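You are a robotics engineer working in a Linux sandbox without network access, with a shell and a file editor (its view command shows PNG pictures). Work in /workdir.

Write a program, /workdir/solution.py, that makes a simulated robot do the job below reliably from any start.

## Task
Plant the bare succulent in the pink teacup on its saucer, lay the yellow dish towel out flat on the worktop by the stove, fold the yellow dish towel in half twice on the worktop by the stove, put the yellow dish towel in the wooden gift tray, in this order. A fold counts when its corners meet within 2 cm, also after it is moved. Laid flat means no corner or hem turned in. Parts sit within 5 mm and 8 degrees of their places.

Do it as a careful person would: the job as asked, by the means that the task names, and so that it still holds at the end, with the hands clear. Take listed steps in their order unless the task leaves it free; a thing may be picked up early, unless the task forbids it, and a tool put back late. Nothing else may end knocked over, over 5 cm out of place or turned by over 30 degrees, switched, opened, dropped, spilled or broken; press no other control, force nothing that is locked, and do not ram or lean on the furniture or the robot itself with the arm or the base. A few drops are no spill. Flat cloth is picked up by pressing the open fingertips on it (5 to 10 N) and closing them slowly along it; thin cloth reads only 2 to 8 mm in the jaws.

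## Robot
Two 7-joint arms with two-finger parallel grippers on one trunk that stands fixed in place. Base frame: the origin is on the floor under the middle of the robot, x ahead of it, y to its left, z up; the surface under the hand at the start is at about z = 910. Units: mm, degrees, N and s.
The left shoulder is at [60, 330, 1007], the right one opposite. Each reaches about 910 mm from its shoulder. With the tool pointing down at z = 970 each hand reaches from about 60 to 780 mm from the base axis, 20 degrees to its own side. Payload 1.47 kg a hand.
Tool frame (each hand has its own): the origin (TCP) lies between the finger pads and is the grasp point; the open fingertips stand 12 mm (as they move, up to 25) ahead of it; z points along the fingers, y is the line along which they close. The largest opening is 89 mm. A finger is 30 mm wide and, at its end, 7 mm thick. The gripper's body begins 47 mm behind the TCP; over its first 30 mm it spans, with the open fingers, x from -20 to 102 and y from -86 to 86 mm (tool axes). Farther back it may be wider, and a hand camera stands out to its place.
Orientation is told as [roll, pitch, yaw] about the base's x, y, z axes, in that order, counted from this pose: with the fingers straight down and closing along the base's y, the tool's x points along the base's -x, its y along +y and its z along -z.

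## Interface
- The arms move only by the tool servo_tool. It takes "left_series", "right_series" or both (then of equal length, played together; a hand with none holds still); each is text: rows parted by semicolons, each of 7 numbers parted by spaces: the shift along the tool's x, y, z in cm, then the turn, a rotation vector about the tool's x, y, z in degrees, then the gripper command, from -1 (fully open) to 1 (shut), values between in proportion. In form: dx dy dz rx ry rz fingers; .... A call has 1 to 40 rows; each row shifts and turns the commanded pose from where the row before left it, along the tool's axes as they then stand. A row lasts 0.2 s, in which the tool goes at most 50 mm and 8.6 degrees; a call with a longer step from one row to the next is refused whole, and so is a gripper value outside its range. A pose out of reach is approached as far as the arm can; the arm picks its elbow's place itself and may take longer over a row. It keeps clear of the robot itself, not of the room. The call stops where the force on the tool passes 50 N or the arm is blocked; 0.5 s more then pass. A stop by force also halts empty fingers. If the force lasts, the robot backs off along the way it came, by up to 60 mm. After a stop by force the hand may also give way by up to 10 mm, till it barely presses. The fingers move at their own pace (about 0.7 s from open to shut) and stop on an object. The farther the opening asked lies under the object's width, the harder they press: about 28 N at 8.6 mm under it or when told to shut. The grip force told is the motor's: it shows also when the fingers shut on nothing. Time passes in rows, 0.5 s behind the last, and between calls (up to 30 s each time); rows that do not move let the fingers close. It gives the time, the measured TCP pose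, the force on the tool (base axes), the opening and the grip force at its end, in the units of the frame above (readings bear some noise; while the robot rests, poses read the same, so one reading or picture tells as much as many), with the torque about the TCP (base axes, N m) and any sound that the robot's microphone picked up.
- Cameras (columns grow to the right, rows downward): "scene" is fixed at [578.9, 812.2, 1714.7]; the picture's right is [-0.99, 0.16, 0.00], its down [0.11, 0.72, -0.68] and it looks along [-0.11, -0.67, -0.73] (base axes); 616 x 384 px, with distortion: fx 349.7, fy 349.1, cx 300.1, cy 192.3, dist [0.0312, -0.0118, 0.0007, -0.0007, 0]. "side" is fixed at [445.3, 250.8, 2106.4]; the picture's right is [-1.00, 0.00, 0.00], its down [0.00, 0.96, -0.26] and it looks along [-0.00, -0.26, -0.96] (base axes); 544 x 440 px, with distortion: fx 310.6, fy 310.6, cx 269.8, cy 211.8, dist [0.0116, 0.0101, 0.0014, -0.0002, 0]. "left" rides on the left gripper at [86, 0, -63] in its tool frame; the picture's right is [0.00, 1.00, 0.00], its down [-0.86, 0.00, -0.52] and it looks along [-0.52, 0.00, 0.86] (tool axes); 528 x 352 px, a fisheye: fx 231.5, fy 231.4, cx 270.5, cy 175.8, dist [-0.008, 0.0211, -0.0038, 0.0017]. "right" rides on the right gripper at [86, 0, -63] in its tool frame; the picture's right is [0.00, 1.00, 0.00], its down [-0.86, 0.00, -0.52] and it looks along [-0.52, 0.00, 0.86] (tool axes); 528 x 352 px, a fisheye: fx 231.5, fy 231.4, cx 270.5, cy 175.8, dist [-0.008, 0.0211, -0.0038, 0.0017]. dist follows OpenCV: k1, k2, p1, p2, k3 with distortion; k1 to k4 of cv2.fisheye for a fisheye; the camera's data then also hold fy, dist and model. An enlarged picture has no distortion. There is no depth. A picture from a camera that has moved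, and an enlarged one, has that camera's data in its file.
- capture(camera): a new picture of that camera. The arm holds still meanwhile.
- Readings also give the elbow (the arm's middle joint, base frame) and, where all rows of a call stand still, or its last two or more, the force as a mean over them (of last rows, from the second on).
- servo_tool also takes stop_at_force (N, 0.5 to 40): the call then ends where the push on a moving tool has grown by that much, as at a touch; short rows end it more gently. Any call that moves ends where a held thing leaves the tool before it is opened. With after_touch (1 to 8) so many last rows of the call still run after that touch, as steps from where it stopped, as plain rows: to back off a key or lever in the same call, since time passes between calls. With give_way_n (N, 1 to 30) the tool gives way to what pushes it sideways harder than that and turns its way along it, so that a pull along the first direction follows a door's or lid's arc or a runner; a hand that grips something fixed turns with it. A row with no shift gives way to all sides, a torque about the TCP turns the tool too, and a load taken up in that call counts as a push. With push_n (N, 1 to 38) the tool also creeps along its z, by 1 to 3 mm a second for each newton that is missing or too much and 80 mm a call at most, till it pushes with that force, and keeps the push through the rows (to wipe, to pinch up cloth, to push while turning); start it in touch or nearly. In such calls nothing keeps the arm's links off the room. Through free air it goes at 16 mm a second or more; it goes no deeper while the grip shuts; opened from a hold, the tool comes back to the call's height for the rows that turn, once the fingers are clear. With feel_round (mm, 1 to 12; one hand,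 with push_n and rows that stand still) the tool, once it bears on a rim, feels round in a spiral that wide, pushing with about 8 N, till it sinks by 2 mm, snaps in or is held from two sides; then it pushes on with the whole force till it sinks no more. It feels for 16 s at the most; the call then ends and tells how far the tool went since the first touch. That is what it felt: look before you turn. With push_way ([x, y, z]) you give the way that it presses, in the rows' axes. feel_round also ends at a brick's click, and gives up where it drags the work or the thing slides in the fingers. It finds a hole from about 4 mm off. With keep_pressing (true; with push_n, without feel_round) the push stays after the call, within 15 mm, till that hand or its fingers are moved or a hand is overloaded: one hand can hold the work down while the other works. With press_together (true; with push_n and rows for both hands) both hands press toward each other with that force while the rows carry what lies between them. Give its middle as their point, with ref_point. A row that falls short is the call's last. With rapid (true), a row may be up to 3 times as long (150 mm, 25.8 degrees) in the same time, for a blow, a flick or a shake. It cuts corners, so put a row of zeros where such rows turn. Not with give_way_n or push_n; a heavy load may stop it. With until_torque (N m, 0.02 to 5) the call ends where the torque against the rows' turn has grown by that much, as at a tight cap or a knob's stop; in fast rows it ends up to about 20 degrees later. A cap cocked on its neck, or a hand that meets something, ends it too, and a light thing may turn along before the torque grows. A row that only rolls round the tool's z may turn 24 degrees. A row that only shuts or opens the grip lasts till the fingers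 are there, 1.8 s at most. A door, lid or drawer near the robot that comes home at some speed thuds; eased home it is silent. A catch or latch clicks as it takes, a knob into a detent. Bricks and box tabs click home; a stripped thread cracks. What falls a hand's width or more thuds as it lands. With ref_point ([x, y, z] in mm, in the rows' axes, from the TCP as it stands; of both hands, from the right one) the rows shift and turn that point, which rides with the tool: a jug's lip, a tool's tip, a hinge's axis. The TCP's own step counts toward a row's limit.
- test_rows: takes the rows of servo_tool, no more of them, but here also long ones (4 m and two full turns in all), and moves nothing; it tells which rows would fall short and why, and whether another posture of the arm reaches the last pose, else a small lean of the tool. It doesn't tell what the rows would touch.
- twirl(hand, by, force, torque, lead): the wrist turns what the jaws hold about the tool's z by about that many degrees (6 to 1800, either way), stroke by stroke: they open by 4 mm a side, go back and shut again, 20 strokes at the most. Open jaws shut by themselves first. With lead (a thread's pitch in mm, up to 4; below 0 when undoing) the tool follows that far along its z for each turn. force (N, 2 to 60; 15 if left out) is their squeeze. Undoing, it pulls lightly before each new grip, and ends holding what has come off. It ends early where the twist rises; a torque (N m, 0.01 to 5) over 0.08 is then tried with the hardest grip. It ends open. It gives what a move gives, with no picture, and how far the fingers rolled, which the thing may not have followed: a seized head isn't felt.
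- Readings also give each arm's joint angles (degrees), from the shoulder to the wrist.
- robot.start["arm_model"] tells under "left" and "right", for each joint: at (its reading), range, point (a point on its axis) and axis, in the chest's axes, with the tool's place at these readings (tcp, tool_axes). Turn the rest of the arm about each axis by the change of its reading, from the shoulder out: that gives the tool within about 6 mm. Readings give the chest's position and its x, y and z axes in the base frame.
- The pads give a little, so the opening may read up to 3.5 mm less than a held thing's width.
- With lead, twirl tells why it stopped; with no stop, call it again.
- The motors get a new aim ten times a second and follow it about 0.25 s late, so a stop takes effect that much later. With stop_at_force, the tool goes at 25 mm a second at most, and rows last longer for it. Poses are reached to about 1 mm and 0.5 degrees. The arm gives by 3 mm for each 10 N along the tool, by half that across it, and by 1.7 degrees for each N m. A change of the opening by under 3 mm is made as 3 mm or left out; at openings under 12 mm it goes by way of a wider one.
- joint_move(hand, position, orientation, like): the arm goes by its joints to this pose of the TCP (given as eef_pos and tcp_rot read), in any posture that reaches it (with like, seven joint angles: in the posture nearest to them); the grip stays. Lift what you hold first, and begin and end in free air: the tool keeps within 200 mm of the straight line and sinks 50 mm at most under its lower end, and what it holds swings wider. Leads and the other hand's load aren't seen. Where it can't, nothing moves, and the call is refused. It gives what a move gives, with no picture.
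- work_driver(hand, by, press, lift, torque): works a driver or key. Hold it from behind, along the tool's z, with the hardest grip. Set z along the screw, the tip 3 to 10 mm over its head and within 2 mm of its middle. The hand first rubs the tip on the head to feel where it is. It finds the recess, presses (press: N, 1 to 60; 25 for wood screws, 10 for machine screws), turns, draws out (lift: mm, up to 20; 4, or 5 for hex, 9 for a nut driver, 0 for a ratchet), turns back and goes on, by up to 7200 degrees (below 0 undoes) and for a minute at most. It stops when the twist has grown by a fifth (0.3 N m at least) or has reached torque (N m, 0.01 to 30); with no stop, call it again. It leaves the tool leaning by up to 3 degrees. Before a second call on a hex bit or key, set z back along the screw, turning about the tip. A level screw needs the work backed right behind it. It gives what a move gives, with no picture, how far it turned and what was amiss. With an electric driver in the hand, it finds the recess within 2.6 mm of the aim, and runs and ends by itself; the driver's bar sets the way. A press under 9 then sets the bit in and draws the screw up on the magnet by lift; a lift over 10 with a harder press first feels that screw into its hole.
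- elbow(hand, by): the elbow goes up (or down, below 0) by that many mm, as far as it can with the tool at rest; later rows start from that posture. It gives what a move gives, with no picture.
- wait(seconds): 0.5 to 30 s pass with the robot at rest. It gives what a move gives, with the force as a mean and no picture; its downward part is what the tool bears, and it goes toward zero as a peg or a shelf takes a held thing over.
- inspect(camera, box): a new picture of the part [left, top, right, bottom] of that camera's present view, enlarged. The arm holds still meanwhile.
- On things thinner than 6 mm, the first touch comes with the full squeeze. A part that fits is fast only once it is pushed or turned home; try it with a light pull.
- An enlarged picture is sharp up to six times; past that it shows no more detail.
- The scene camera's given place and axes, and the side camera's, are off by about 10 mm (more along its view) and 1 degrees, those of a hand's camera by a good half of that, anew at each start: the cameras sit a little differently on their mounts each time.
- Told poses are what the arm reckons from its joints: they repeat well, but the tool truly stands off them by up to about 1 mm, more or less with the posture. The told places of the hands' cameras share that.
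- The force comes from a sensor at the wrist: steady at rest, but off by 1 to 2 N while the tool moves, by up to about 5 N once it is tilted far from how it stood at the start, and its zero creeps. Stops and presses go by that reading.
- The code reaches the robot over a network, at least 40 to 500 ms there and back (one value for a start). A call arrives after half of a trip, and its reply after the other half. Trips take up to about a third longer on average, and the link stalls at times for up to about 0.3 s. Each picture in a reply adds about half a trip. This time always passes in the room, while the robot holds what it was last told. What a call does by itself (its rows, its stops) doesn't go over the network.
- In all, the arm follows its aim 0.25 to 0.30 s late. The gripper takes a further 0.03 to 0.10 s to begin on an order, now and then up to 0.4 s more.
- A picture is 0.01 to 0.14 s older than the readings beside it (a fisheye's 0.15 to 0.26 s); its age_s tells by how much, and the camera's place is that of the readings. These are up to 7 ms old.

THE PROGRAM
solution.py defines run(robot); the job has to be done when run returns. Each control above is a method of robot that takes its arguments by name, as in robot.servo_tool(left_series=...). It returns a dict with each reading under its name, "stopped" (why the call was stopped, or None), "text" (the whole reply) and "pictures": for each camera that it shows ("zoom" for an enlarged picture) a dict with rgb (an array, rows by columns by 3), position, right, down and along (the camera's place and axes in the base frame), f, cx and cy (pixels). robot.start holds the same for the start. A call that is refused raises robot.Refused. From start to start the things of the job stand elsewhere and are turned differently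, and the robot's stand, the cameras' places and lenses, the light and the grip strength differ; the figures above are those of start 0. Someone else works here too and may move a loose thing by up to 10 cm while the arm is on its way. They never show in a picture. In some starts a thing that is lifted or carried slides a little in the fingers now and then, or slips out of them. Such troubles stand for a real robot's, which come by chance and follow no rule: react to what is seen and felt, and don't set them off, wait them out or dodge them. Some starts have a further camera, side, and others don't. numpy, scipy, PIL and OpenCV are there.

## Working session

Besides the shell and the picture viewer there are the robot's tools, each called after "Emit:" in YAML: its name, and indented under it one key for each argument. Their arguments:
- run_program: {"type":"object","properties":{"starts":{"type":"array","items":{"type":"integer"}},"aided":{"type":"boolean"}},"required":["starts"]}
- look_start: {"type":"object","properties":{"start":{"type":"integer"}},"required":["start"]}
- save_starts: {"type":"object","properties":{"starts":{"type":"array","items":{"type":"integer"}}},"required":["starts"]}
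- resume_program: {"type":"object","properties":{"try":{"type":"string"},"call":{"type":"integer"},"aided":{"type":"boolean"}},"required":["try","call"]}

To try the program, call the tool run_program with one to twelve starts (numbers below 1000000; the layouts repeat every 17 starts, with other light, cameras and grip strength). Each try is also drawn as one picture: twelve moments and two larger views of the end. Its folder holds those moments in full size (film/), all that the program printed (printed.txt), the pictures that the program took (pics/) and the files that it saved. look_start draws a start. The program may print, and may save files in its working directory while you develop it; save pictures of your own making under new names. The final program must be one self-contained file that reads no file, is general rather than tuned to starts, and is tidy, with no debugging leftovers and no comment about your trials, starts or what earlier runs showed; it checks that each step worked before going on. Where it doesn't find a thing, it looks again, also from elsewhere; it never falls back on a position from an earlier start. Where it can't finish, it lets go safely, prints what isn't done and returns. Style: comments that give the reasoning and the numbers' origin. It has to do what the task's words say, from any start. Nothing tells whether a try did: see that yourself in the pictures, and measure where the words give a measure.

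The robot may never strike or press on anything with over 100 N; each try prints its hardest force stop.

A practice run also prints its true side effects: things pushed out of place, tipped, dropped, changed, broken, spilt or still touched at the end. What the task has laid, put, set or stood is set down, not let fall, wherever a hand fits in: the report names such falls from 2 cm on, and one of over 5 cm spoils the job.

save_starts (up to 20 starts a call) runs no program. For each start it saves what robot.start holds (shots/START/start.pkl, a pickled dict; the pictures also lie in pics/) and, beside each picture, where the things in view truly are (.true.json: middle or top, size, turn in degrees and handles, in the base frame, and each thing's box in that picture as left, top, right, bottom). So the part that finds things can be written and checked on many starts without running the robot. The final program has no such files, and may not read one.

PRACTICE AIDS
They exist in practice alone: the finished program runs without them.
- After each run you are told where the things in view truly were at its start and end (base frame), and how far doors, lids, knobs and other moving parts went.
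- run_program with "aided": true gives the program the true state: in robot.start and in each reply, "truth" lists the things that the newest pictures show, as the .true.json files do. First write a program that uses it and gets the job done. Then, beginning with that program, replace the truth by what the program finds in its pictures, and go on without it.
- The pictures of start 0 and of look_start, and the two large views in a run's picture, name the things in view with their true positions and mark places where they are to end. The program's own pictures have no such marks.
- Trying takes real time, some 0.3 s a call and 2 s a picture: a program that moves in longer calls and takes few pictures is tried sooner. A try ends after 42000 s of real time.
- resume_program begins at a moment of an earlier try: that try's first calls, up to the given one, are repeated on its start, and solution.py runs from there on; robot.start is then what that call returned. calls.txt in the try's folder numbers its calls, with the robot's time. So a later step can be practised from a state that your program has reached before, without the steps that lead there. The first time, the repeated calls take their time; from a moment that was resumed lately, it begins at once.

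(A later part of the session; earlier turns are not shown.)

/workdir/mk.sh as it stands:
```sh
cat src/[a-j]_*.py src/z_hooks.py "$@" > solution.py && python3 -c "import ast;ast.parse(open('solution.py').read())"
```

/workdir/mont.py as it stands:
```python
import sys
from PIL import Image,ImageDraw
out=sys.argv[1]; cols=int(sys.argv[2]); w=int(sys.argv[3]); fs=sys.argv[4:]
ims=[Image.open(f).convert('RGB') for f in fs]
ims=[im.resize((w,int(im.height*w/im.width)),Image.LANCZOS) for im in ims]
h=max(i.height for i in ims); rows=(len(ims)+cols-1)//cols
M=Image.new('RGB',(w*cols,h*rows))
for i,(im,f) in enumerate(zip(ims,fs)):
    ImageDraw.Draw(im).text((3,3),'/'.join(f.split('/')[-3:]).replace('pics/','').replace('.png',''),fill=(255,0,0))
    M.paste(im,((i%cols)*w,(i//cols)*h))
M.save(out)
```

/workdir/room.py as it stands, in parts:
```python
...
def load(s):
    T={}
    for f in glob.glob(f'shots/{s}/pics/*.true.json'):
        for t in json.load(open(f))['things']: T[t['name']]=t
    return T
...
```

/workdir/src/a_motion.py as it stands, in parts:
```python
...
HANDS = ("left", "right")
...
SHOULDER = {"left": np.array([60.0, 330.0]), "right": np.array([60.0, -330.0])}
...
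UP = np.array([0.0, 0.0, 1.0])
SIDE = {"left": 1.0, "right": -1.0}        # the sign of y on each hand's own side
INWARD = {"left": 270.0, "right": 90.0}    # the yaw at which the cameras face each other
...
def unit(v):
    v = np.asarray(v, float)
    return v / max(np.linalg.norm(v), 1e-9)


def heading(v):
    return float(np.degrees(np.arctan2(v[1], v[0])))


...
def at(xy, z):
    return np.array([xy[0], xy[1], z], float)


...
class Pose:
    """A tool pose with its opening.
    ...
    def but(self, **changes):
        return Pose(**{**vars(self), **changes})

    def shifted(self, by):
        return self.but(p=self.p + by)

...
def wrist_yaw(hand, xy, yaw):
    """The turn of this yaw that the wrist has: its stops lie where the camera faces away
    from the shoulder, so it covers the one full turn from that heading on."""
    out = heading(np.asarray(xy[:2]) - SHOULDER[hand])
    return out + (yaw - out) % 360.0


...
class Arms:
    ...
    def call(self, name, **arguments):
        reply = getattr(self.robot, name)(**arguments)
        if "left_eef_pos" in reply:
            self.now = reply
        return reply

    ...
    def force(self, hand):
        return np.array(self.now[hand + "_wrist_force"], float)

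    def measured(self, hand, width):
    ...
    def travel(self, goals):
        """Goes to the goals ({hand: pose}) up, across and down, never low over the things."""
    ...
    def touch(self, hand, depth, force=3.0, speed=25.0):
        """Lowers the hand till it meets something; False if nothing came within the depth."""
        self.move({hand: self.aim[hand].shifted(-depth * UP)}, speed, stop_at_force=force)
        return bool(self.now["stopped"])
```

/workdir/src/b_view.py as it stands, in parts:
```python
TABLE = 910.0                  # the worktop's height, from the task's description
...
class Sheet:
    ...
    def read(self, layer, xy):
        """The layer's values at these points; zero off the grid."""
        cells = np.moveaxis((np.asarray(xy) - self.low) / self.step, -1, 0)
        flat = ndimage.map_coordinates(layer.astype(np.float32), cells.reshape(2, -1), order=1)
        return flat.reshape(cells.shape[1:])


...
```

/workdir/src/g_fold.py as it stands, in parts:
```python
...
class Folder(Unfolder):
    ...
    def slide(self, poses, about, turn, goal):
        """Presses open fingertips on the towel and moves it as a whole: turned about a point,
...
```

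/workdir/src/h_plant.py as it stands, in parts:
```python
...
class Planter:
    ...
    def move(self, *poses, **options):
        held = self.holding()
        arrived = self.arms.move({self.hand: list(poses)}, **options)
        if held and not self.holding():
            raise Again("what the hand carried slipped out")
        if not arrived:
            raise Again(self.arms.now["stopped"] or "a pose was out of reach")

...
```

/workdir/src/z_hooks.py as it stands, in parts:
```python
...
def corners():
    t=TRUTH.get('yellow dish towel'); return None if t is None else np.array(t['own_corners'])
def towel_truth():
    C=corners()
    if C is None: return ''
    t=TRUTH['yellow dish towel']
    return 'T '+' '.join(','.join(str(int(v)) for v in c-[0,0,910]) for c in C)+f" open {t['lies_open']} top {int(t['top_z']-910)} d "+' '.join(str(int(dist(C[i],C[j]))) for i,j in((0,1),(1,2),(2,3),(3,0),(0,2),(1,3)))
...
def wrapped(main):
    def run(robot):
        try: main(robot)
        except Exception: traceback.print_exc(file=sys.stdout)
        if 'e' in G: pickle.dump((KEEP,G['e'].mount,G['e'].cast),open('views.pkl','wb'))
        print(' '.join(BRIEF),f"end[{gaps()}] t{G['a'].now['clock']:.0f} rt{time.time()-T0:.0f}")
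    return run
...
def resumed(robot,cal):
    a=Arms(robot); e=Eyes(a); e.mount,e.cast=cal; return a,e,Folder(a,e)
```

View /workdir/v/m.png

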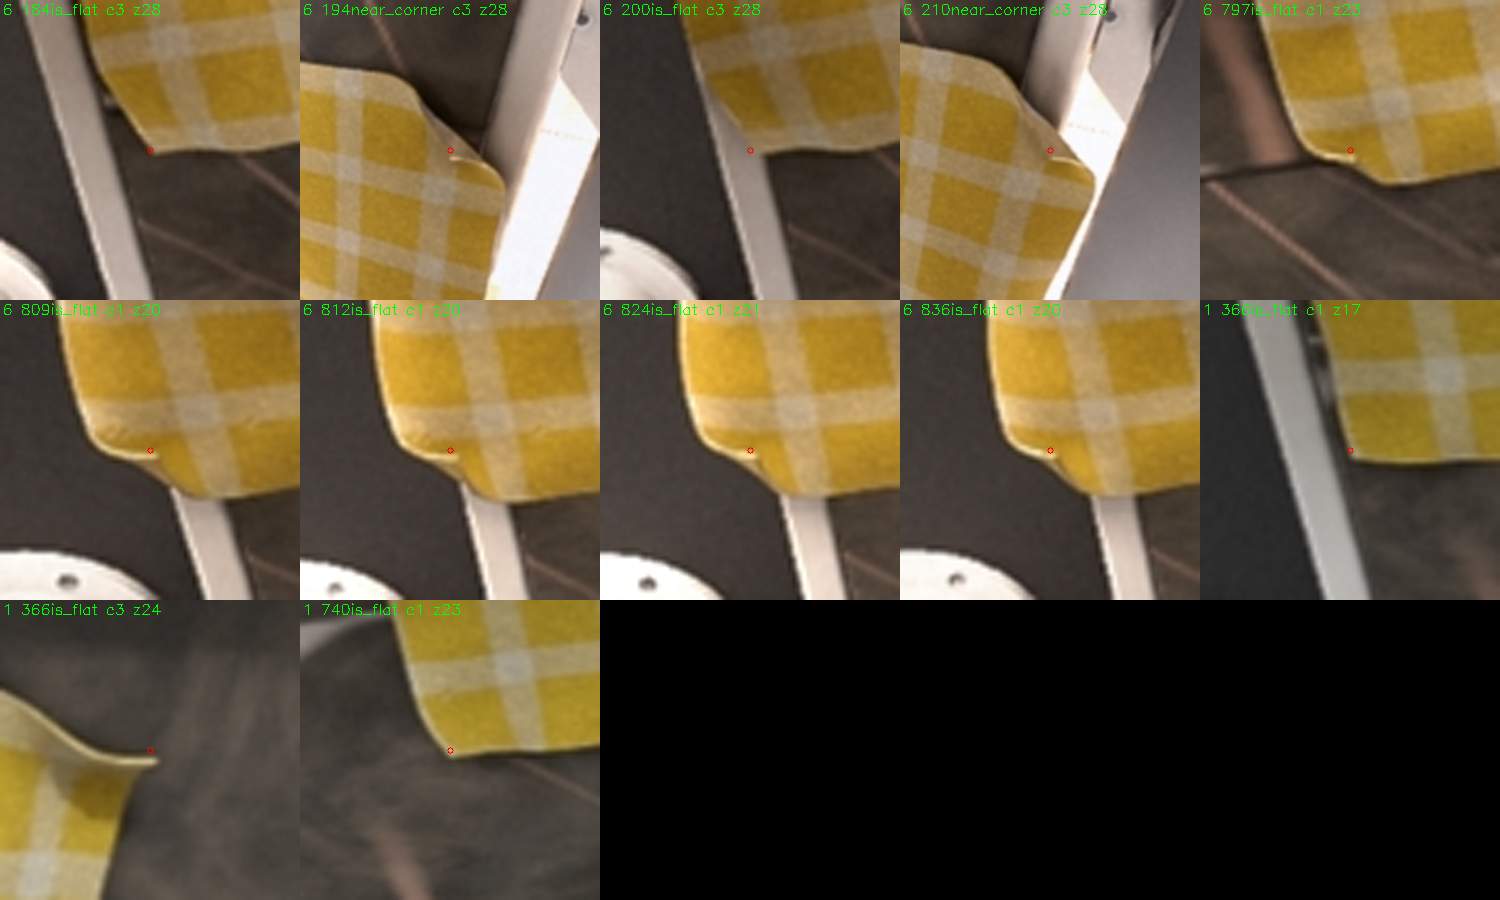

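```bash
cd /workdir; python3 - <<'E'
from room import *
for s in range(17):
    T=load(s); o=[]
    for n,t in T.items():
        if any(k in n for k in('towel','succulent','teacup','saucer')) or n=='tray': continue
        c=t.get('centre') or t.get('top'); sz=t.get('size')
        if c is None or sz is None: continue
        top=(c[2]+sz[2]/2 if 'centre' in t else c[2])-910
        r=max(sz[:2])/2
        if c[1]+r>-600 and c[1]<0 and top>15 and 150<c[0]<850: o.append(f"{n[:14]}({c[0]:.0f},{c[1]:.0f} r{r:.0f} h{top:.0f})")
    tr=T['tray']; print(s,'tray',np.round(tr['top'][:2]),round(tr['yaw']),'|',' '.join(o))
E
tail -5 runs/047_start2/printed.txt | cut -c1-100; grep -n "STOP\|SOUND" runs/047_start2/log.txt | cut -c1-200 | head
```

```text
0 tray [572. 393.] -112 | green trellis (308,-550 r64 h76) old red saucep(402,-675 r157 h104) blue trellis h(526,-550 r72 h16)
1 tray [636. 195.] -94 | 
2 tray [492. 491.] -96 | green trellis (308,-450 r64 h76) old red saucep(402,-575 r157 h104) blue trellis h(526,-450 r72 h16)
3 tray [496. 391.] -96 | green trellis (308,-550 r64 h76) blue trellis h(526,-550 r72 h16)
4 tray [535. 471.] -83 | 
5 tray [524. 473.] -102 | 
6 tray [552. 305.] -117 | green trellis (308,-650 r64 h76) blue trellis h(526,-650 r72 h16)
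7 tray [516. 366.] -96 | green trellis (308,-550 r64 h76) old red saucep(402,-675 r157 h104)
8 tray [564. 311.] -96 | 
9 tray [499. 310.] -84 | green trellis (308,-600 r64 h76) old red saucep(402,-725 r157 h104) blue trellis h(526,-600 r72 h16)
10 tray [618. 326.] -78 | 
11 tray [567. 504.] -117 | old red saucep(402,-575 r157 h104) trellis leafle(716,-610 r210 h266) blue trellis h(526,-450 r72 h16)
12 tray [577. 433.] -92 | green trellis (308,-550 r64 h76) old red saucep(402,-675 r157 h104) blue trellis h(526,-550 r72 h16)
13 tray [602. 372.] -85 | green trellis (308,-650 r64 h76) blue trellis h(526,-650 r72 h16)
14 tray [566. 410.] -92 | green trellis (308,-550 r64 h76) old red saucep(402,-675 r157 h104)
15 tray [616. 467.] -94 | green trellis (308,-550 r64 h76) old red saucep(402,-675 r157 h104) blue trellis h(526,-550 r72 h16)
16 tray [542. 518.] -92 | green trellis (308,-500 r64 h76) old red saucep(402,-625 r157 h104) blue trellis h(526,-500 r72 h16)
Stopped: a corner could not be pinched
planted 0.4 0.6 tilt 0 0 s543 AGAIN(unfold:a corner could not be pinched) s509 s472 AGAIN(unfold:a c
24:#57 t112 STOP _dmove stopped in row 2 (right hand): the held thing left the tool; the commanded pose is now the measured one
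49:#146 t296 STOP _dmove stopped in row 7 (left hand): the held thing left the tool; the commanded pose is now the measured one
225:#843 t1946 STOP _dmove stopped in row 8 (left hand): the held thing left the tool; the commanded pose is now the measured one
444:#1734 t4064 STOP _dmove stopped in row 1 (left hand): the held thing left the tool; the commanded pose is now the measured one
```

```bash
cd /workdir; python3 - <<'E'
from room import *
T=load(2)
for n,t in T.items(): print(n,{k:v for k,v in t.items() if k in('centre','top','size','yaw')})
E
ls shots/2/pics; python3 mont.py v/m.png 2 750 shots/2/pics/000_side.png shots/2/pics/000_scene.png
```

```text
small pink saucer {'centre': [418.0, -210.0, 919.0], 'size': [113.0, 113.0, 18.0], 'yaw': -13.0}
pink teacup {'centre': [634.0, -30.0, 936.0], 'size': [72.0, 54.0, 52.0], 'yaw': 103.0}
bare succulent {'centre': [731.0, -265.0, 945.0], 'size': [48.0, 48.0, 70.0], 'yaw': 56.0}
yellow dish towel {'centre': [704.0, 117.0, 937.0]}
worktop by the stove {'top': [510.0, 100.0, 910.0], 'size': [1322.0, 624.0], 'yaw': -90.0}
tray {'top': [492.0, 491.0, 917.0], 'size': [236.0, 306.0], 'yaw': -96.0}
green trellis dome {'centre': [308.0, -450.0, 948.0], 'size': [129.0, 114.0, 76.0], 'yaw': -90.0}
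sweet pea seedling {'centre': [257.0, -714.0, 951.0], 'size': [39.0, 39.0, 82.0], 'yaw': -90.0}
old red saucepan {'centre': [402.0, -575.0, 962.0], 'size': [314.0, 183.0, 105.0], 'yaw': -90.0}
beaded cane {'centre': [462.0, -845.0, 1060.0], 'size': [22.0, 22.0, 290.0], 'yaw': -90.0}
blue trellis hoop {'centre': [526.0, -450.0, 918.0], 'size': [137.0, 144.0, 16.0], 'yaw': -90.0}
yellow ball finial {'centre': [252.0, -782.0, 929.0], 'size': [30.0, 30.0, 39.0], 'yaw': -90.0}
000_left.json
000_left.png
000_left.true.json
000_right.json
000_right.png
000_right.true.json
000_scene.json
000_scene.png
000_scene.true.json
000_side.json
000_side.png
000_side.true.json
```

View /workdir/v/m.png

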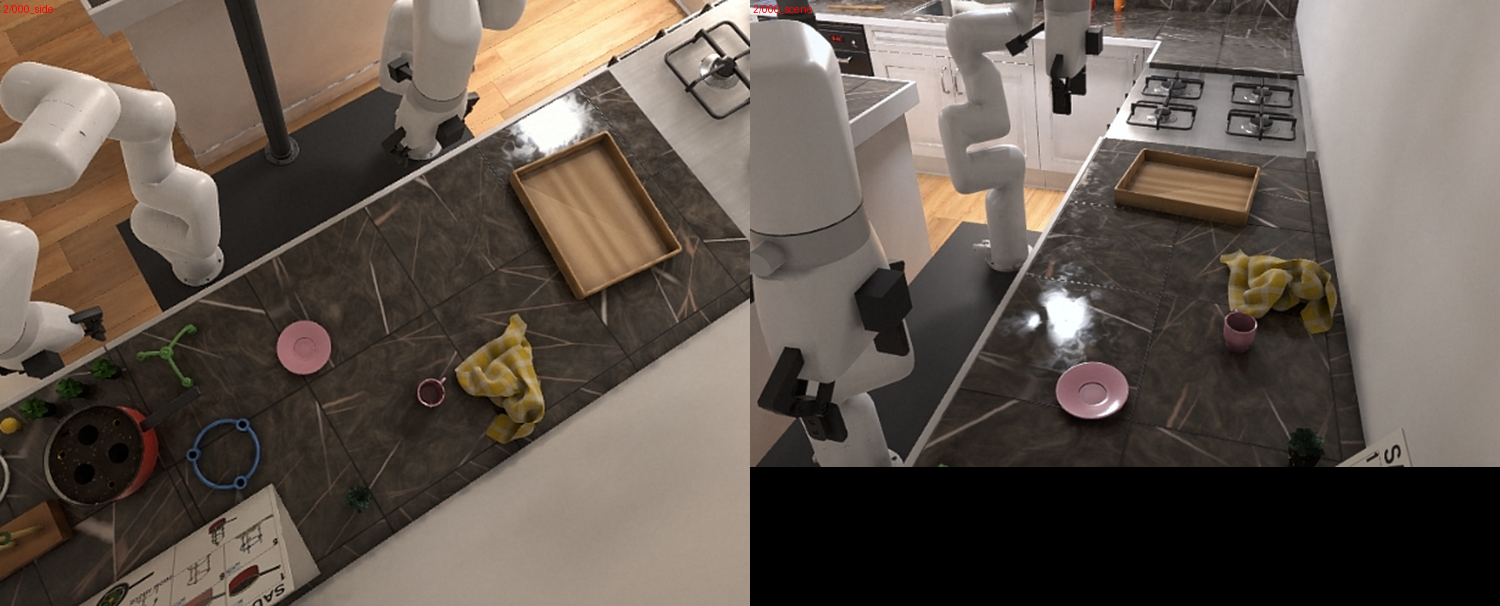

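```bash
cd /workdir; cat src/e29.py src/e28.py; tail -40 runs/045_start3/printed.txt | cut -c1-220; cat src/x_exp.py
```

```text
def run(robot):
    global tw
    begin(robot,False); tw=Folder(a,eyes,0)
    p=tw.patch((460,40),250); print(p.sides,p.flaw)
    tw.lay_again(p); a.travel({'right':parked('right')})
    p=tw.patch((450,0),250); print('#',NCALL[0],p.sides,p.flaw); towel_truth('relaid')
    p=tw.fold(p,LONG,10,(0,20,10))
    tw.turn(p,90)
    p=tw.patch((410,0),220); print('#',NCALL[0],p.sides,p.flaw); towel_truth('turned')
    p=tw.fold(p,SHORT,10,(0,20,10))
NAMES={'saucer':'small pink saucer','teacup':'pink teacup','succulent':'bare succulent','tray':'tray'}
LOG=[]
def true_xy(name):
    t=TRUTH[NAMES[name]]; c=np.array((t.get('centre') or t.get('top'))[:2])
    return c-9*way(t['yaw']) if name=='teacup' else c
def report(th): print(f'   {th.name} #{NCALL[0]} score {th.score:.2f} err', th.xy-true_xy(th.name), 'hand', a.place('right'))
_c2=Arms.call
def _log(self,name,**k):
    r=_c2(self,name,**k)
    if name in('capture','inspect'):
        LOG.append((NCALL[0],k['camera'],list(r['pictures'].values())[0],dict(TRUTH),a.opening(k['camera']) if k['camera'] in HANDS else 0))
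    return r
Arms.call=_log
def run(robot):
    global eyes
    setup(robot); VERB[0]=False; STRICT[0]=False; A[0]=a; eyes=E[0]=Eyes(a)
    views=eyes.survey()
    try:
        a.travel({'left':parked('left')})
        p=Planter(a,eyes,views); p.run()
    except (Again,Failed) as e: print('AGAIN',e)
    pickle.dump((LOG,eyes.mount,eyes.cast),open('log.pkl','wb'))
  T apex 532,127,18 234,57,1 280,-122,1 451,-101,145 open 0.39 top 145 d 306 184 224 273 354 304
   corners [ 256.7  132.2  278.9 -120.9]
   lift [20. 20.] pad [266.7   7.4] 5.7 short [-23.8 -18. ] aside -3.4
  T placed 371,163,1 231,58,1 283,-122,1 263,-107,34 open 0.29 top 50 d 175 187 41 292 298 171
   corners [ 241.4  136.6  276.2 -123.4]
  T apex 507,145,15 231,58,1 283,-122,1 449,-92,146 open 0.37 top 146 d 289 187 222 276 348 301
   corners [ 258.   133.4  278.5 -122.3]
   lift [10. 10.] pad [266.9   7.2] 7.0 short [-28.1 -14.4] aside -2.2
  T placed 369,166,1 227,60,1 283,-123,1 264,-106,34 open 0.3 top 47 d 177 191 41 293 301 173
   corners [ 219.1  133.   276.2 -124.3]
  T apex 519,137,16 227,60,1 283,-123,1 451,-87,145 open 0.38 top 145 d 302 191 224 267 351 304
   corners [ 238.5  128.4  285.5 -125.3]
   lift [-12.5  -1.5] pad [255.8   4.4] 11.9 short [-30.  -20.9] aside -5.7
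  T placed 345,173,1 216,54,1 291,-126,1 263,-109,35 open 0.3 top 46 d 175 195 47 295 303 173
   corners [ 209.5  125.5  282.4 -127.2]
  T apex 501,154,16 216,54,1 289,-126,1 452,-75,145 open 0.38 top 145 d 302 194 223 267 351 305
   corners [ 209.7  119.2  256.4 -138. ]
   lift [-36.5 -18.2] pad [254.    0.1] 15.5 short [-10.4  15.9] aside -4.8
  T placed 337,156,7 176,33,-2 261,-139,1 270,-113,35 open 0.32 top 53 d 202 191 43 278 304 177
   corners [ 165.7  110.8  253.6 -139.6]
  T apex 456,156,17 176,33,-2 260,-139,1 427,-73,146 open 0.4 top 146 d 306 191 230 264 354 310
  SHORT of {'left': (array([221.1,  95.3, 925.1]), 288.75143504225906), 'right': (array([286.3, -96.6, 964.4]), 108.75143504225906)} every row is in reach elbows [-197.0, 364.9, 1152.9] [-112.0, -448.0, 1219.1]
Traceback (most recent call last):
  File "solution.py", line 1286, in run
    p=tw.fold(p,SHORT,10,(0,20,10))
  File "solution.py", line 975, in fold
    self.through(self.hem(end + (rise - 20) * u, rise - 20 + lift, 5, skew),
    ~~~~~~~~~~~~^^^^^^^^^^^^^^^^^^^^^^^^^^^^^^^^^^^^^^^^^^^^^^^^^^^^^^^^^^^^
  File "solution.py", line 779, in through
    self.carry({hand: [poses[hand] for poses in stations] for hand in HANDS}, **options)
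    ~~~~~~~~~~^^^^^^^^^^^^^^^^^^^^^^^^^^^^^^^^^^^^^^^^^^^^^^^^^^^^^^^^^^^^^^^^^^^^^^^^^^
  File "solution.py", line 685, in carry
    raise Again(self.arms.now["stopped"] or "a pose was out of reach")
<run_path>.Again: a pose was out of reach
def setup(robot):
    global a; STRICT[0]=True
    truth_init(robot)
    a = Arms(robot)
    return a
def cap(c): return a.call('capture', camera=c)['pictures'][c]
def zoom(h, box=(90,0,450,300)): return a.call('inspect', camera=h, box=list(box))['pictures']['zoom']
def pinch(h, xy, yaw, w=40, lean=(0,0), push=6, rows=6):
    P = Pose(at(xy,960), yaw, lean, w)
    a.move({h: [P.but(p=at(xy,1050)),P]})
    a.move({h: P.but(p=at(xy,915))}, stop_at_force=3, speed=50)
    a.move({h: a.aim[h].but(width=0)}, least_rows=rows, push_n=push)
def edge_pair(mid, ang, half, z, lean=0, yl=270, yr=90, w=0):
    u = way(ang); v = way(ang+90)
    return {'left': Pose(at(np.array(mid)+v*half, z), yl+ang, lean*u, w), 'right': Pose(at(np.array(mid)-v*half, z), yr+ang, lean*u, w)}
def chain(*pairs): return {h: [p[h] for p in pairs] for h in HANDS}
def topview(h='left', c=(450,30)):
    a.move({h: Pose([c[0]-60, c[1]+(90 if h=='left' else -90), 1290], 270 if h=='left' else 90, [15,0])})
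    return zoom(h)
```

```bash
cd /workdir; head -24 runs/045_start3/printed.txt | cut -c1-200; python3 - <<'E'
import pickle
K,m,c=pickle.load(open('runs/047_start6/views.pkl','rb'))
open('src/cal6.py','w').write('CAL=('+repr({h:[round(float(x),3) for x in v] for h,v in m.items()})+','+repr({h:[round(float(x),3) for x in v] for h,v in c.items()})+')\nCAL=tuple({h:np.array(v) for h,v in d.items()} for d in CAL)\n')
E
cat src/cal6.py; sed -n 195,203p runs/047_start6/calls.txt
```

```text
cy 50
[462.4 309.7 450.4 321.7] 19.751070424241217
   corners [ 176.   160.9  175.4 -158.6]
  T over 625,166,2 628,-138,5 177,-155,-1 177,159,-10 open 0.98 top 9 d 304 451 314 448 551 540
  HEM # 16 [2.0, 2.0] [18.2 18.8]
  T gripped 618,171,2 627,-136,5 182,-152,22 178,153,27 open 1.0 top 27 d 307 445 305 441 542 534
# 25 [460.8 319.6 453.8 321.9] 15.380952902091401
  T relaid 228,179,1 215,-130,1 669,-156,1 683,154,1 open 1.0 top 6 d 309 454 310 455 553 547
   corners [ 175.   159.6  177.6 -157.6]
  T over 175,155,-10 180,-154,-11 630,-156,1 628,157,1 open 0.99 top 6 d 309 450 313 453 551 545
  HEM # 38 [2.0, 2.4] [19.3 16.4]
  T gripped 177,149,27 179,-139,24 619,-161,1 621,154,1 open 1.0 top 27 d 288 441 315 444 540 530
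  TRAILED # 42
   corners [ 268.   157.6  262.  -161.5]
  T apex 524,149,215 523,-141,214 271,-158,6 272,157,2 open 0.61 top 215 d 290 327 315 330 449 443
   corners [ 274.4  158.4  261.4 -181. ]
   lift [0. 0.] pad [270.9  -1.7] -1.6 short [-18.4 -11.9] aside -9.2
  T placed 259,148,34 252,-141,33 247,-157,6 257,157,2 open 0.51 top 34 d 289 31 314 33 306 299
   corners [ 253.3  156.2  235.3 -161.7]
  T apex 510,131,214 504,-159,213 244,-157,7 259,157,2 open 0.62 top 214 d 290 331 314 329 443 452
   corners [ 257.1  158.8  228.9 -178.9]
   lift [20. 20.] pad [250.2  -2.4] -3.7 short [-15.7  -6.7] aside -7.4
  T placed 244,147,34 226,-141,33 222,-154,6 245,158,2 open 0.51 top 34 d 288 30 312 33 303 301
   corners [ 243.5  159.   192.1 -156.9]
CAL=({'left': [-0.276, 1.862, -5.622, 0.063, 0.31, 0.321], 'right': [7.445, -1.186, 10.567, 0.106, -0.374, 0.243]},{'left': [0.159, 0.0, -0.148], 'right': [0.166, 0.0, -0.12]})
CAL=tuple({h:np.array(v) for h,v in d.items()} for d in CAL)
195 380.1 s servo_tool
196 382.6 s servo_tool
197 383.5 s servo_tool
198 386.9 s servo_tool
199 387.0 s capture
200 387.3 s inspect
201 391.2 s servo_tool
202 393.4 s servo_tool
203 395.5 s servo_tool
```

```bash
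cd /workdir; cat > src/e30.py <<'E'
def T(tag,cam='left'):
    a.call('capture',camera='scene'); print(tag,'#',NCALL[0],towel_truth()); return corners()
def reset(hand):
    pose=a.aim[hand]; out=heading(pose.p[:2]-SHOULDER[hand]); t=a.now['clock']; j=a.now[hand+'_joint angles']
    like=[-SIDE[hand]*out,0,0,90,0,90,SIDE[hand]*(pose.yaw-out-180)]
    try: a.call('joint_move',hand=hand,position=a.now[hand+'_eef_pos'],orientation=a.now[hand+'_tcp_rot'],like=[float(v) for v in like])
    except Exception as e: print('refused',e)
    a.aim[hand]=a.measured(hand,pose.width); print('reset',hand,j,'>',a.now[hand+'_joint angles'],round(a.now['clock']-t,1),a.aim[hand].p-pose.p,a.aim[hand].yaw-pose.yaw)
def main(robot):
    global a,eyes,tw
    a,eyes,tw=resumed(robot,CAL)
    for h in HANDS: reset(h)
    C=T('start'); m=C[:,:2].mean(0)
    tw.slide({h:Pose(at(m+(-100,SIDE[h]*110),TABLE+42),INWARD[h]) for h in HANDS},m,0,m+(90,0))
    C=T('slid'); u=unit(C[0,:2]-C[3,:2]); v=unit(C[2,:2]-C[3,:2]); v=np.array([-u[1],u[0]]); b=unit(u+v)
    ideal=C[2,:2]+C[0,:2]-C[1,:2]; print('ideal',ideal)
    a.travel({'left':Pose(at(ideal+u*80+v*190,TABLE+42),270)}); a.touch('left',40); a.move({'left':a.aim['left'].shifted(-4*UP)})
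    P=Pose(at(ideal+65*b,TABLE+50),wrist_yaw('right',ideal,heading(b)+90),width=0)
    a.travel({'right':P}); a.touch('right',40); S=a.aim['right']
    a.move({'right':S.but(p=at(ideal+8*b,S.p[2]-1))},speed=30); T('stroked'); print(a.force('right'))
    a.move({'right':a.aim['right'].shifted(-2*UP)}); a.call('wait',seconds=3); print(a.force('right'))
    a.move({'right':a.aim['right'].shifted(45*UP)}); T('lifted')
    a.move({'right':P}); a.touch('right',40); S=a.aim['right']
    a.move({'right':S.but(p=at(ideal+24*b,S.p[2]-1))},speed=30)
    a.move({'right':a.aim['right'].shifted(-9*UP)}); a.call('wait',seconds=8); print(a.force('right')); T('pressed')
    a.move({'right':a.aim['right'].shifted(55*UP)}); T('lifted')
    a.call('wait',seconds=5); T('later')
run=wrapped(main)
E
sh mk.sh src/cal6.py src/e30.py
```

```text
(no output)
```

Emit:
resume_program:
  try: "047_start6"
  call: 200
  aided: true

```text
start 6: the program ran to its end; ended at 445 s after 30 calls; force stops 0; side effects: gift towel is still touched; picture: runs/048_start6/film.png
truly, at the start (base frame, mm): small pink saucer middle [573.0, -280.0, 919.0], turned -95.0 degrees; pink teacup middle [706.0, -235.0, 936.0], turned 177.0 degrees; bare succulent middle [765.0, -419.0, 945.0], turned -141.0 degrees; yellow dish towel middle [598.0, -93.0, 933.0], its own corners [[492.0, 3.0, 922.0], [610.0, -12.0, 911.0], [667.0, -211.0, 911.0], [542.0, -77.0, 965.0]], 23% lying open; worktop by the stove top [510.0, -100.0, 910.0], turned -90.0 degrees; tray top [552.0, 305.0, 917.0], turned -117.0 degrees; green trellis dome middle [308.0, -650.0, 948.0], turned -90.0 degrees; sweet pea seedling middle [257.0, -770.0, 951.0], turned -90.0 degrees; sweet pea seedling middle [257.0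, -842.0, 951.0], turned -90.0 degrees; wooden gift tray middle [552.0, 305.0, 930.0], turned -117.0 degrees; old red saucepan middle [402.0, -775.0, 962.0], turned -90.0 degrees; blue trellis hoop middle [526.0, -650.0, 918.0], turned -90.0 degrees
truly, at the end (base frame, mm): small pink saucer middle [573.0, -280.0, 919.0], turned -95.0 degrees; pink teacup middle [564.0, -279.0, 941.0], turned 175.0 degrees; bare succulent middle [572.0, -280.0, 962.0], turned -128.0 degrees; yellow dish towel middle [477.0, -4.0, 911.0], its own corners [[702.0, -158.0, 911.0], [696.0, 155.0, 911.0], [256.0, 138.0, 913.0], [258.0, -146.0, 935.0]], 97% lying open; worktop by the stove top [510.0, -100.0, 910.0], turned -90.0 degrees; tray top [599.0, 330.0, 917.0], turned -90.0 degrees; wooden gift tray middle [599.0, 330.0, 930.0], turned -90.0 degrees
truly, parts that move: cooker oven dial turns from 0 (shut) to 260 (open) degrees: 0 at the start, 0 to 0 on the way, 0 at the end; left back unit cupboard door turns from 0 (shut) to 94 (open) degrees: 0 at the start, 0 to 0 on the way, 0 at the end; middle back unit cupboard door turns from 0 (shut) to 94 (open) degrees: 0 at the start, 0 to 0 on the way, 0 at the end
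reset left [52.0, 2.0, 5.5, 58.3, -14.8, 114.6, 141.0] > [52.1, 2.0, 5.6, 58.2, -14.9, 114.7, 141.0] 1.9 [-0.3 -0.3  0. ] -0.011846364953498778
reset right [22.6, -45.5, -17.8, 111.3, -13.6, 112.3, 94.8] > [-20.5, -41.1, 1.2, 112.2, 0.6, 109.0, 70.6] 1.8 [0.2 0.7 0.1] 0.09965093344071363
start # 3 T 649,-124,1 627,188,1 174,158,-4 212,-137,28 open 1.0 top 28 d 312 454 299 438 552 527
slid # 9 T 732,-127,1 710,185,1 264,158,1 300,-137,28 open 0.99 top 28 d 312 446 298 432 547 522
ideal [ 286. -154.]
stroked # 16 T 714,-144,1 700,169,1 255,141,1 277,-154,28 open 0.97 top 28 d 313 445 297 437 540 532
[0.7 1.5 2.4]
[-0.6  2.   6.4]
lifted # 20 T 714,-144,1 700,169,1 255,141,1 268,-150,25 open 0.97 top 25 d 313 445 292 446 540 537
[-0.8 -0.4 18.4]
pressed # 26 T 702,-158,1 695,155,1 256,138,3 256,-149,25 open 0.96 top 25 d 313 439 287 446 535 534
lifted # 28 T 702,-158,1 696,155,1 256,138,3 258,-146,25 open 0.97 top 25 d 313 440 284 444 535 531
later # 30 T 702,-158,1 696,155,1 256,138,3 258,-146,25 open 0.97 top 25 d 313 440 284 444 535 531
short! short! end[] t444 rt1515
```

```bash
cd /workdir; cat runs/048_start6/log.txt | cut -c1-400; ls runs/048_start6/pics | head -30; python3 - <<'E'
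from PIL import Image
import glob
fs=sorted(glob.glob('runs/048_start6/pics/*scene.png'))[-7:]
W=Image.new('RGB',(1500,800))
for i,f in enumerate(fs[1:]): W.paste(Image.open(f).crop((260,90,460,250)).resize((500,400),Image.BICUBIC),(i%3*500,i//3*400))
W.save('v/m.png')
E
```

```text
#24 t428 SHORT ['_run_module_as_main', '_run_code', '<module>', 'run', 'main'] {'right': (array([ 302.6, -136.6,  926.6]), 136, array([-0.1, -0.1]), 'at', array([ 303. , -136.2,  936.1]), 136, [-6.4, -39.8, 40.2, 148.9, 26.9, 65.7, 58.7])}
#27 t438 SHORT ['_run_module_as_main', '_run_code', '<module>', 'run', 'main'] {'right': (array([ 303. , -136.2,  991.1]), 136, array([0.4, 0.2]), 'at', array([ 302.4, -137.5,  982.1]), 136, [-6.5, -41.7, 36.4, 142.9, 24.2, 74.3, 59.2])}
237_zoom.json
237_zoom.png
240_scene.json
240_scene.png
246_scene.json
246_scene.png
253_scene.json
253_scene.png
257_scene.json
257_scene.png
263_scene.json
263_scene.png
265_scene.json
265_scene.png
267_scene.json
267_scene.png
```

View /workdir/v/m.png

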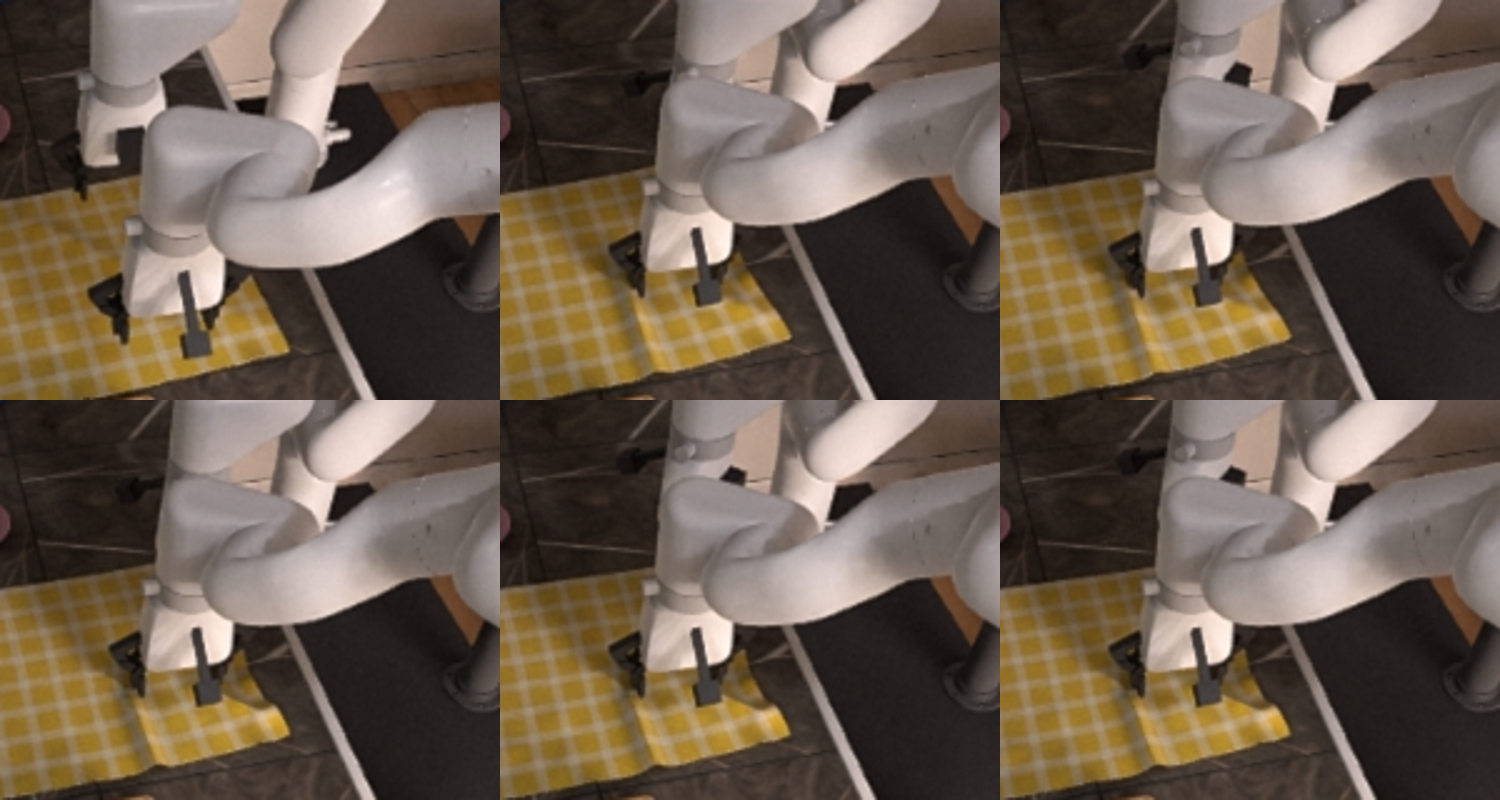

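```bash
cd /workdir; python3 - <<'E'
s=open('src/e30.py').read()
head=s[:s.index("    C=T('start')")].replace("    for h in HANDS: reset(h)\n","")
open('src/e31.py','w').write(head+'''    C=T('start'); m=C[:,:2].mean(0)
    tw.slide({h:Pose(at(m+(-100,SIDE[h]*110),TABLE+42),INWARD[h]) for h in HANDS},m,0,m+(90,0))
    a.travel({'left':Pose((330,100,1100),270)})
    for press,secs in((1.5,0.5),(7,8)):
        C=T('before'); u=unit(C[1,:2]-C[2,:2]); v=np.array([-u[1],u[0]]); b=unit(u+v)
        ideal=C[2,:2]+C[0,:2]-C[1,:2]; print('ideal',ideal)
        P=lambda d,z:Pose(at(ideal+d*b,TABLE+24.3+z),wrist_yaw('right',ideal,heading(b)+90),width=0)
        a.travel({'right':P(48,45)}); a.move({'right':[P(48,18),P(22,15),P(15,8)]},speed=40); T('tipped'); a.touch('right',15)
        a.move({'right':a.aim['right'].shifted(-press*UP)}); a.call('wait',seconds=secs); print(a.force('right')); T('pressed')
        a.move({'right':a.aim['right'].shifted(55*UP)}); T('lifted')
        a.call('wait',seconds=3); T('later')
run=wrapped(main)
''')
E
sh mk.sh src/cal6.py src/e31.py
```

```text
(no output)
```

Emit:
resume_program:
  try: "047_start6"
  call: 200
  aided: true

```text
start 6: the program ran to its end; ended at 440 s after 31 calls; force stops 0; side effects: none; picture: runs/049_start6/film.png
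truly, at the start (base frame, mm): small pink saucer middle [573.0, -280.0, 919.0], turned -95.0 degrees; pink teacup middle [706.0, -235.0, 936.0], turned 177.0 degrees; bare succulent middle [765.0, -419.0, 945.0], turned -141.0 degrees; yellow dish towel middle [598.0, -93.0, 933.0], its own corners [[492.0, 3.0, 922.0], [610.0, -12.0, 911.0], [667.0, -211.0, 911.0], [542.0, -77.0, 965.0]], 23% lying open; worktop by the stove top [510.0, -100.0, 910.0], turned -90.0 degrees; tray top [552.0, 305.0, 917.0], turned -117.0 degrees; green trellis dome middle [308.0, -650.0, 948.0], turned -90.0 degrees; sweet pea seedling middle [257.0, -770.0, 951.0], turned -90.0 degrees; sweet pea seedling middle [257.0, -842.0, 951.0], turned -90.0 degrees; wooden gift tray middle [552.0, 305.0, 930.0], turned -117.0 degrees; old red saucepan middle [402.0, -775.0, 962.0], turned -90.0 degrees; blue trellis hoop middle [526.0, -650.0, 918.0], turned -90.0 degrees
truly, at the end (base frame, mm): small pink saucer middle [573.0, -280.0, 919.0], turned -95.0 degrees; pink teacup middle [564.0, -279.0, 941.0], turned 175.0 degrees; bare succulent middle [572.0, -280.0, 962.0], turned -128.0 degrees; yellow dish towel middle [497.0, 16.0, 911.0], its own corners [[731.0, -127.0, 911.0], [710.0, 185.0, 911.0], [264.0, 159.0, 911.0], [290.0, -148.0, 930.0]], 99% lying open; worktop by the stove top [510.0, -100.0, 910.0], turned -90.0 degrees; tray top [599.0, 330.0, 917.0], turned -90.0 degrees; wooden gift tray middle [599.0, 330.0, 930.0], turned -90.0 degrees
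start # 1 T 649,-124,1 627,188,1 174,158,-4 212,-137,28 open 1.0 top 28 d 312 454 299 438 552 527
before # 8 T 731,-127,1 710,185,1 264,159,1 299,-136,28 open 0.99 top 28 d 312 446 298 432 547 522
ideal [ 285. -153.]
tipped # 11 T 731,-127,1 710,185,1 264,159,1 287,-154,6 open 1.0 top 7 d 312 446 313 444 547 542
[-0.8 -0.5  3.8]
pressed # 15 T 731,-127,1 710,185,1 264,159,1 287,-154,1 open 1.0 top 7 d 312 446 313 444 547 542
lifted # 17 T 731,-127,1 710,185,1 264,159,1 290,-148,20 open 0.99 top 20 d 312 446 308 441 547 536
later # 19 T 731,-127,1 710,185,1 264,159,1 290,-148,20 open 0.99 top 20 d 312 446 308 441 547 536
before # 20 T 731,-127,1 710,185,1 264,159,1 290,-148,20 open 0.99 top 20 d 312 446 308 441 547 536
ideal [ 285. -153.]
tipped # 23 T 731,-127,1 710,185,1 264,159,1 287,-154,6 open 1.0 top 7 d 312 446 313 444 547 542
[-0.9 -2.1 12.9]
pressed # 27 T 731,-127,1 710,185,1 264,159,1 287,-153,1 open 0.99 top 7 d 312 446 312 444 547 541
lifted # 29 T 731,-127,1 710,185,1 264,159,1 290,-148,20 open 0.99 top 20 d 312 446 308 441 547 536
later # 31 T 731,-127,1 710,185,1 264,159,1 290,-148,20 open 0.99 top 20 d 312 446 308 441 547 536
 end[] t440 rt171
```

```bash
cd /workdir; for r in 030 036 037 038 039 041; do echo == $r; grep " T " runs/${r}_start*/printed.txt | tail -7 | cut -c1-140; done
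```

```text
== 030
== 036
== 037
== 038
== 039
== 041
```

```bash
cd /workdir; for r in 030 037 039 041; do echo == $r; tail -9 runs/${r}_start*/printed.txt | cut -c1-170; done
```

```text
== 030
  TOWEL  [[571, 116, 911], [554, -67, 913], [557, -85, 911], [562, 123, 911]] open 0.43 top 964.0 sides [183, 18, 208, 11] diag 201 190
  GATHER [('right', 4.1)]
  TOWEL  [[561, 109, 912], [540, -77, 913], [539, -95, 911], [553, 121, 911]] open 0.37 top 962.0 sides [187, 18, 216, 14] diag 205 198
#19 t271.1 rt52  l:[ 540.4  124.7 1103.3] y90 l[ -0. -10.] F[-0.2 -0.1 -0.2] w4.3 g28 j7 -46 el1247 r:[ 541.1  -65.1 1103.6] y270 l[-0. 10.] F[ 0.  -0.2 -0.2] w4.1 g28 j7
  TOWEL top [[557, 150, 973], [606, 141, 983], [566, 144, 960], [553, 134, 960]] open 0.08 top 1122.0 sides [50, 46, 16, 21] diag 16 58
  TOWEL down [[476, 152, 911], [475, 151, 916], [495, 149, 912], [492, 143, 911]] open 0.25 top 954.0 sides [5, 20, 6, 18] diag 19 19
# 24
# 28
  TOWEL  [[478, 152, 911], [477, 152, 919], [497, 149, 912], [494, 143, 911]] open 0.28 top 933.0 sides [8, 21, 6, 18] diag 19 20
== 037
   >> 200 left hand would fall short: row 11, 12, 13, 14, 15 (row 11: joint 2, 4 at its end (1 is at the shoulder); short by 14.0 mm and 6.0 degrees; no clear posture rea
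L60 phi-25: -20:ok 40:X 80:X 120:X 160:X 200:X
   >> 200 left hand would fall short: row 9, 10, 11, 12 (row 9: the arm would meet the robot's body; short by 11.0 mm and 0.0 degrees; no clear posture reaches the last p
L60 phi0: -20:X 40:X 80:X 120:X 160:X 200:X
L60 phi25: -20:X 40:X 80:X 120:ok 160:X 200:X
   >> -20 left hand would fall short: row 12, 13, 14, 15, 16, 17, 18 (row 12: the arm would meet the robot's body; short by 12.0 mm and 6.0 degrees; no clear posture reac
   >> 40 left hand would fall short: row 13, 14, 15, 16, 17, 18 (row 13: the arm would meet the robot's body; short by 9.0 mm and 5.0 degrees; another posture of the arm 
   >> 80 left hand would fall short: row 14, 15, 16, 17, 18 (row 14: the arm would meet the robot's body; short by 7.0 mm and 5.0 degrees; another posture of the arm reac
L60 phi50: -20:X 40:X 80:X 120:ok 160:ok 200:X
== 039
  File "solution.py", line 814, in take_hem
    self.through(*[self.hem(FRONT + dx, y, z, width=OPEN) for dx, z in ((-45, 20), (-45, -35), (-8, -35))])
    ~~~~~~~~~~~~^^^^^^^^^^^^^^^^^^^^^^^^^^^^^^^^^^^^^^^^^^^^^^^^^^^^^^^^^^^^^^^^^^^^^^^^^^^^^^^^^^^^^^^^^^^
  File "solution.py", line 681, in through
    self.carry({hand: [poses[hand] for poses in stations] for hand in HANDS}, **options)
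    ~~~~~~~~~~^^^^^^^^^^^^^^^^^^^^^^^^^^^^^^^^^^^^^^^^^^^^^^^^^^^^^^^^^^^^^^^^^^^^^^^^^^
  File "solution.py", line 587, in carry
    raise Again(self.arms.now["stopped"] or "a pose was out of reach")
<run_path>.Again: a pose was out of reach
== 041
  TOWEL top [[601, 311, 1204], [596, 279, 1215], [594, 276, 1217], [596, 306, 1215]] open 0.07 top 1223.0 sides [34, 4, 30, 13] diag 37 27
  TOWEL down [[377, 312, 935], [374, 279, 946], [372, 277, 949], [373, 306, 945]] open 0.26 top 957.0 sides [34, 4, 29, 12] diag 38 27
[array([ 1. , -0.1,  4.3]), array([1.1, 0.2, 3.6])]
  TOWEL in [[361, 311, 918], [355, 280, 921], [350, 277, 918], [358, 309, 921]] open 0.29 top 934.0 sides [31, 6, 33, 4] diag 35 29
 rim 7.1 [-0.2 -0.4 -0.1]
 rim 6.9 [-0.1 -1.3  0.2]
{'name': 'tray', 'top': [494.0, 392.0, 917.0], 'size': [236.0, 306.0], 'yaw': -96.0}
[240.3 170.8 239.8 173.9] 7.335148007453122
  TOWEL end [[394, 490, 918], [386, 458, 921], [380, 456, 918], [392, 488, 921]] open 0.28 top 934.0 sides [33, 7, 34, 4] diag 36 30
```

```bash
cd /workdir; which gcc cc g++ clang tcc; python3 -c "import numba" ; python3 -c "import mujoco"; cat > sim2d.py <<'E'
import numpy as np
def sim(paths, c, ty, mu, L=450., n=30, mu2=1.0, depth=22., speed=120., damp=4.0, trace=False):
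    """paths[B,K,3]: (x of fingertip, z, lean); the free end starts at x=0. Arrays of B parameters."""
    B=len(paths); l=L/n; g=9810.; dt=3e-4*l/15
    seg=np.linalg.norm(np.diff(paths[:,:,:2],axis=1),axis=2)/speed+0.02; T=np.c_[np.zeros(B),np.cumsum(seg,1)]+0.6
    steps=int((T.max()+0.5)/dt); tt=np.arange(0,steps+50,50)*dt
    H=np.stack([np.stack([np.interp(tt,T[b],paths[b,:,k]) for k in range(3)],-1) for b in range(B)],1)
    s=L-np.arange(n+1)*l; lie=L-depth-paths[:,0,1][:,None]
    p=(np.minimum(s,lie)+1j*np.maximum(s-lie,0)).astype(complex); p=p+(paths[:,0,0][:,None]-lie)
    v=np.zeros_like(p); ks=(0.55/dt)**2; kb=(c**3*g/l**2)[:,None]; ty=np.radians(ty)[:,None]; mu=mu[:,None]; set_=np.zeros((B,n-1)); out=[]; idx=np.arange(n+1); ar=np.arange(B)[:,None]
    for k in range(steps):
        f=k%50/50; h=H[k//50]*(1-f)+H[k//50+1]*f; d=np.sin(np.radians(h[:,2]))-1j*np.cos(np.radians(h[:,2]))
        e=np.diff(p,axis=1); le=np.abs(e); u=e/le
        F=u*(ks*(le-l)+0.15/dt*(np.diff(v,axis=1)*u.conj()).real)
        th=np.angle(u[:,1:]*u[:,:-1].conj()); th=set_+(th-set_+np.pi)%(2*np.pi)-np.pi
        set_=np.clip(set_,th-ty,th+ty); M=np.zeros((B,n+1)); M[:,1:-1]=kb*(th-set_)
        F=F-1j*u*np.diff(M,axis=1)/le
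        a=np.zeros_like(p); a[:,:-1]+=F; a[:,1:]-=F
        v=(v+(a-1j*g)*dt)*(1-damp*dt)
        if k%20==0:
            back=(u.real>0)&(p.imag[:,1:]<60); last=np.where(back.any(1),n-1-np.argmax(back[:,::-1],1),-1)[:,None]
            top=(idx<=last)&(p.real>p.real[:,-1:]); j=np.clip(np.round(n-(p.real-p.real[:,-1:])/l),0,n).astype(int); top&=j>idx+1; top&=p.imag[ar,j]<1.5
        N=np.where(top,np.maximum((2-p.imag)/dt*0.2-v.imag,0)*(p.imag+v.imag*dt<2),0); rel=v.real-v.real[ar,j]; J=np.clip(-rel*.5,-mu2*N,mu2*N)
        v=v+J+1j*N; np.add.at(v,(ar,j),-J-1j*N)
        N=np.maximum(-p.imag/dt-v.imag,0); v=v+np.clip(-v.real,-mu*N,mu*N)+1j*N
        tip=h[:,0]+1j*h[:,1]; v[:,0]=(tip-depth*d-p[:,0])/dt; v[:,1]=(tip+(l-depth)*d-p[:,1])/dt
        p=p+v*dt
        if trace and k%800==0: out.append(p.copy())
    return p,set_,out
if __name__=='__main__':
    import time,cv2
    from PIL import Image
    def now(x0,F=428,r=203): return [(130,F-130,20),(0.8*F+x0,0.3*F,20),(x0+240,r-15,5),(25+r-20,r-10,5),(65,50,35),(19,18,45)]
    P=np.array([now(23),now(48),now(0)],float); t=time.time()
    p,s,out=sim(P,np.full(3,22.),np.full(3,47.),np.full(3,.5),trace=True); print(time.time()-t)
    im=np.full((900,1300,3),255,np.uint8)
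    for b in range(3):
        for o in out+[p]: cv2.polylines(im,[np.c_[o[b].real*2.5+200,b*300+290-o[b].imag*1.25].astype(int)],False,(0,0,200) if o is not p else (255,0,0),1)
        print(p[b,-1],p[b].real.max(),np.degrees(s[b]).round())
    Image.fromarray(im).save('v/m.png')
E
python3 sim2d.py
```

```text
3.2334911823272705
(-1.5261302487521808+0j) 218.4029878931157 [   0.    0.    0.    0.    0.    0.    0.    0.    0.    0.    0.    0.
  -41.  -75. -111.    0.    0.    0.    0.    0.  -59.   15.    0.    0.
    0.    0.    0.    0.    0.]
(7.0575141863275235+0j) 216.27649098947728 [   0.    0.    0.    0.    0.    0.    0.    0.    0.    0.    0.    0.
    0.  -75. -110.  -45.    0.    0.    0.    0.  -57.   16.    0.    0.
    0.    0.    0.    0.    0.]
(-1.6048018696493165+0j) 217.8424835459883 [   0.    0.    0.    0.    0.    0.    0.    0.    0.    0.    0.    0.
  -41.  -74. -111.    0.    0.    0.    0.    0.  -59.   15.    0.    0.
    0.    0.    0.    0.    0.]which: no gcc in (/usr/local/sbin:/usr/local/bin:/usr/sbin:/usr/bin:/sbin:/bin)
which: no cc in (/usr/local/sbin:/usr/local/bin:/usr/sbin:/usr/bin:/sbin:/bin)
which: no g++ in (/usr/local/sbin:/usr/local/bin:/usr/sbin:/usr/bin:/sbin:/bin)
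which: no clang in (/usr/local/sbin:/usr/local/bin:/usr/sbin:/usr/bin:/sbin:/bin)
which: no tcc in (/usr/local/sbin:/usr/local/bin:/usr/sbin:/usr/bin:/sbin:/bin)
Traceback (most recent call last):
  File "<string>", line 1, in <module>
    import numba
ModuleNotFoundError: No module named 'numba'
```

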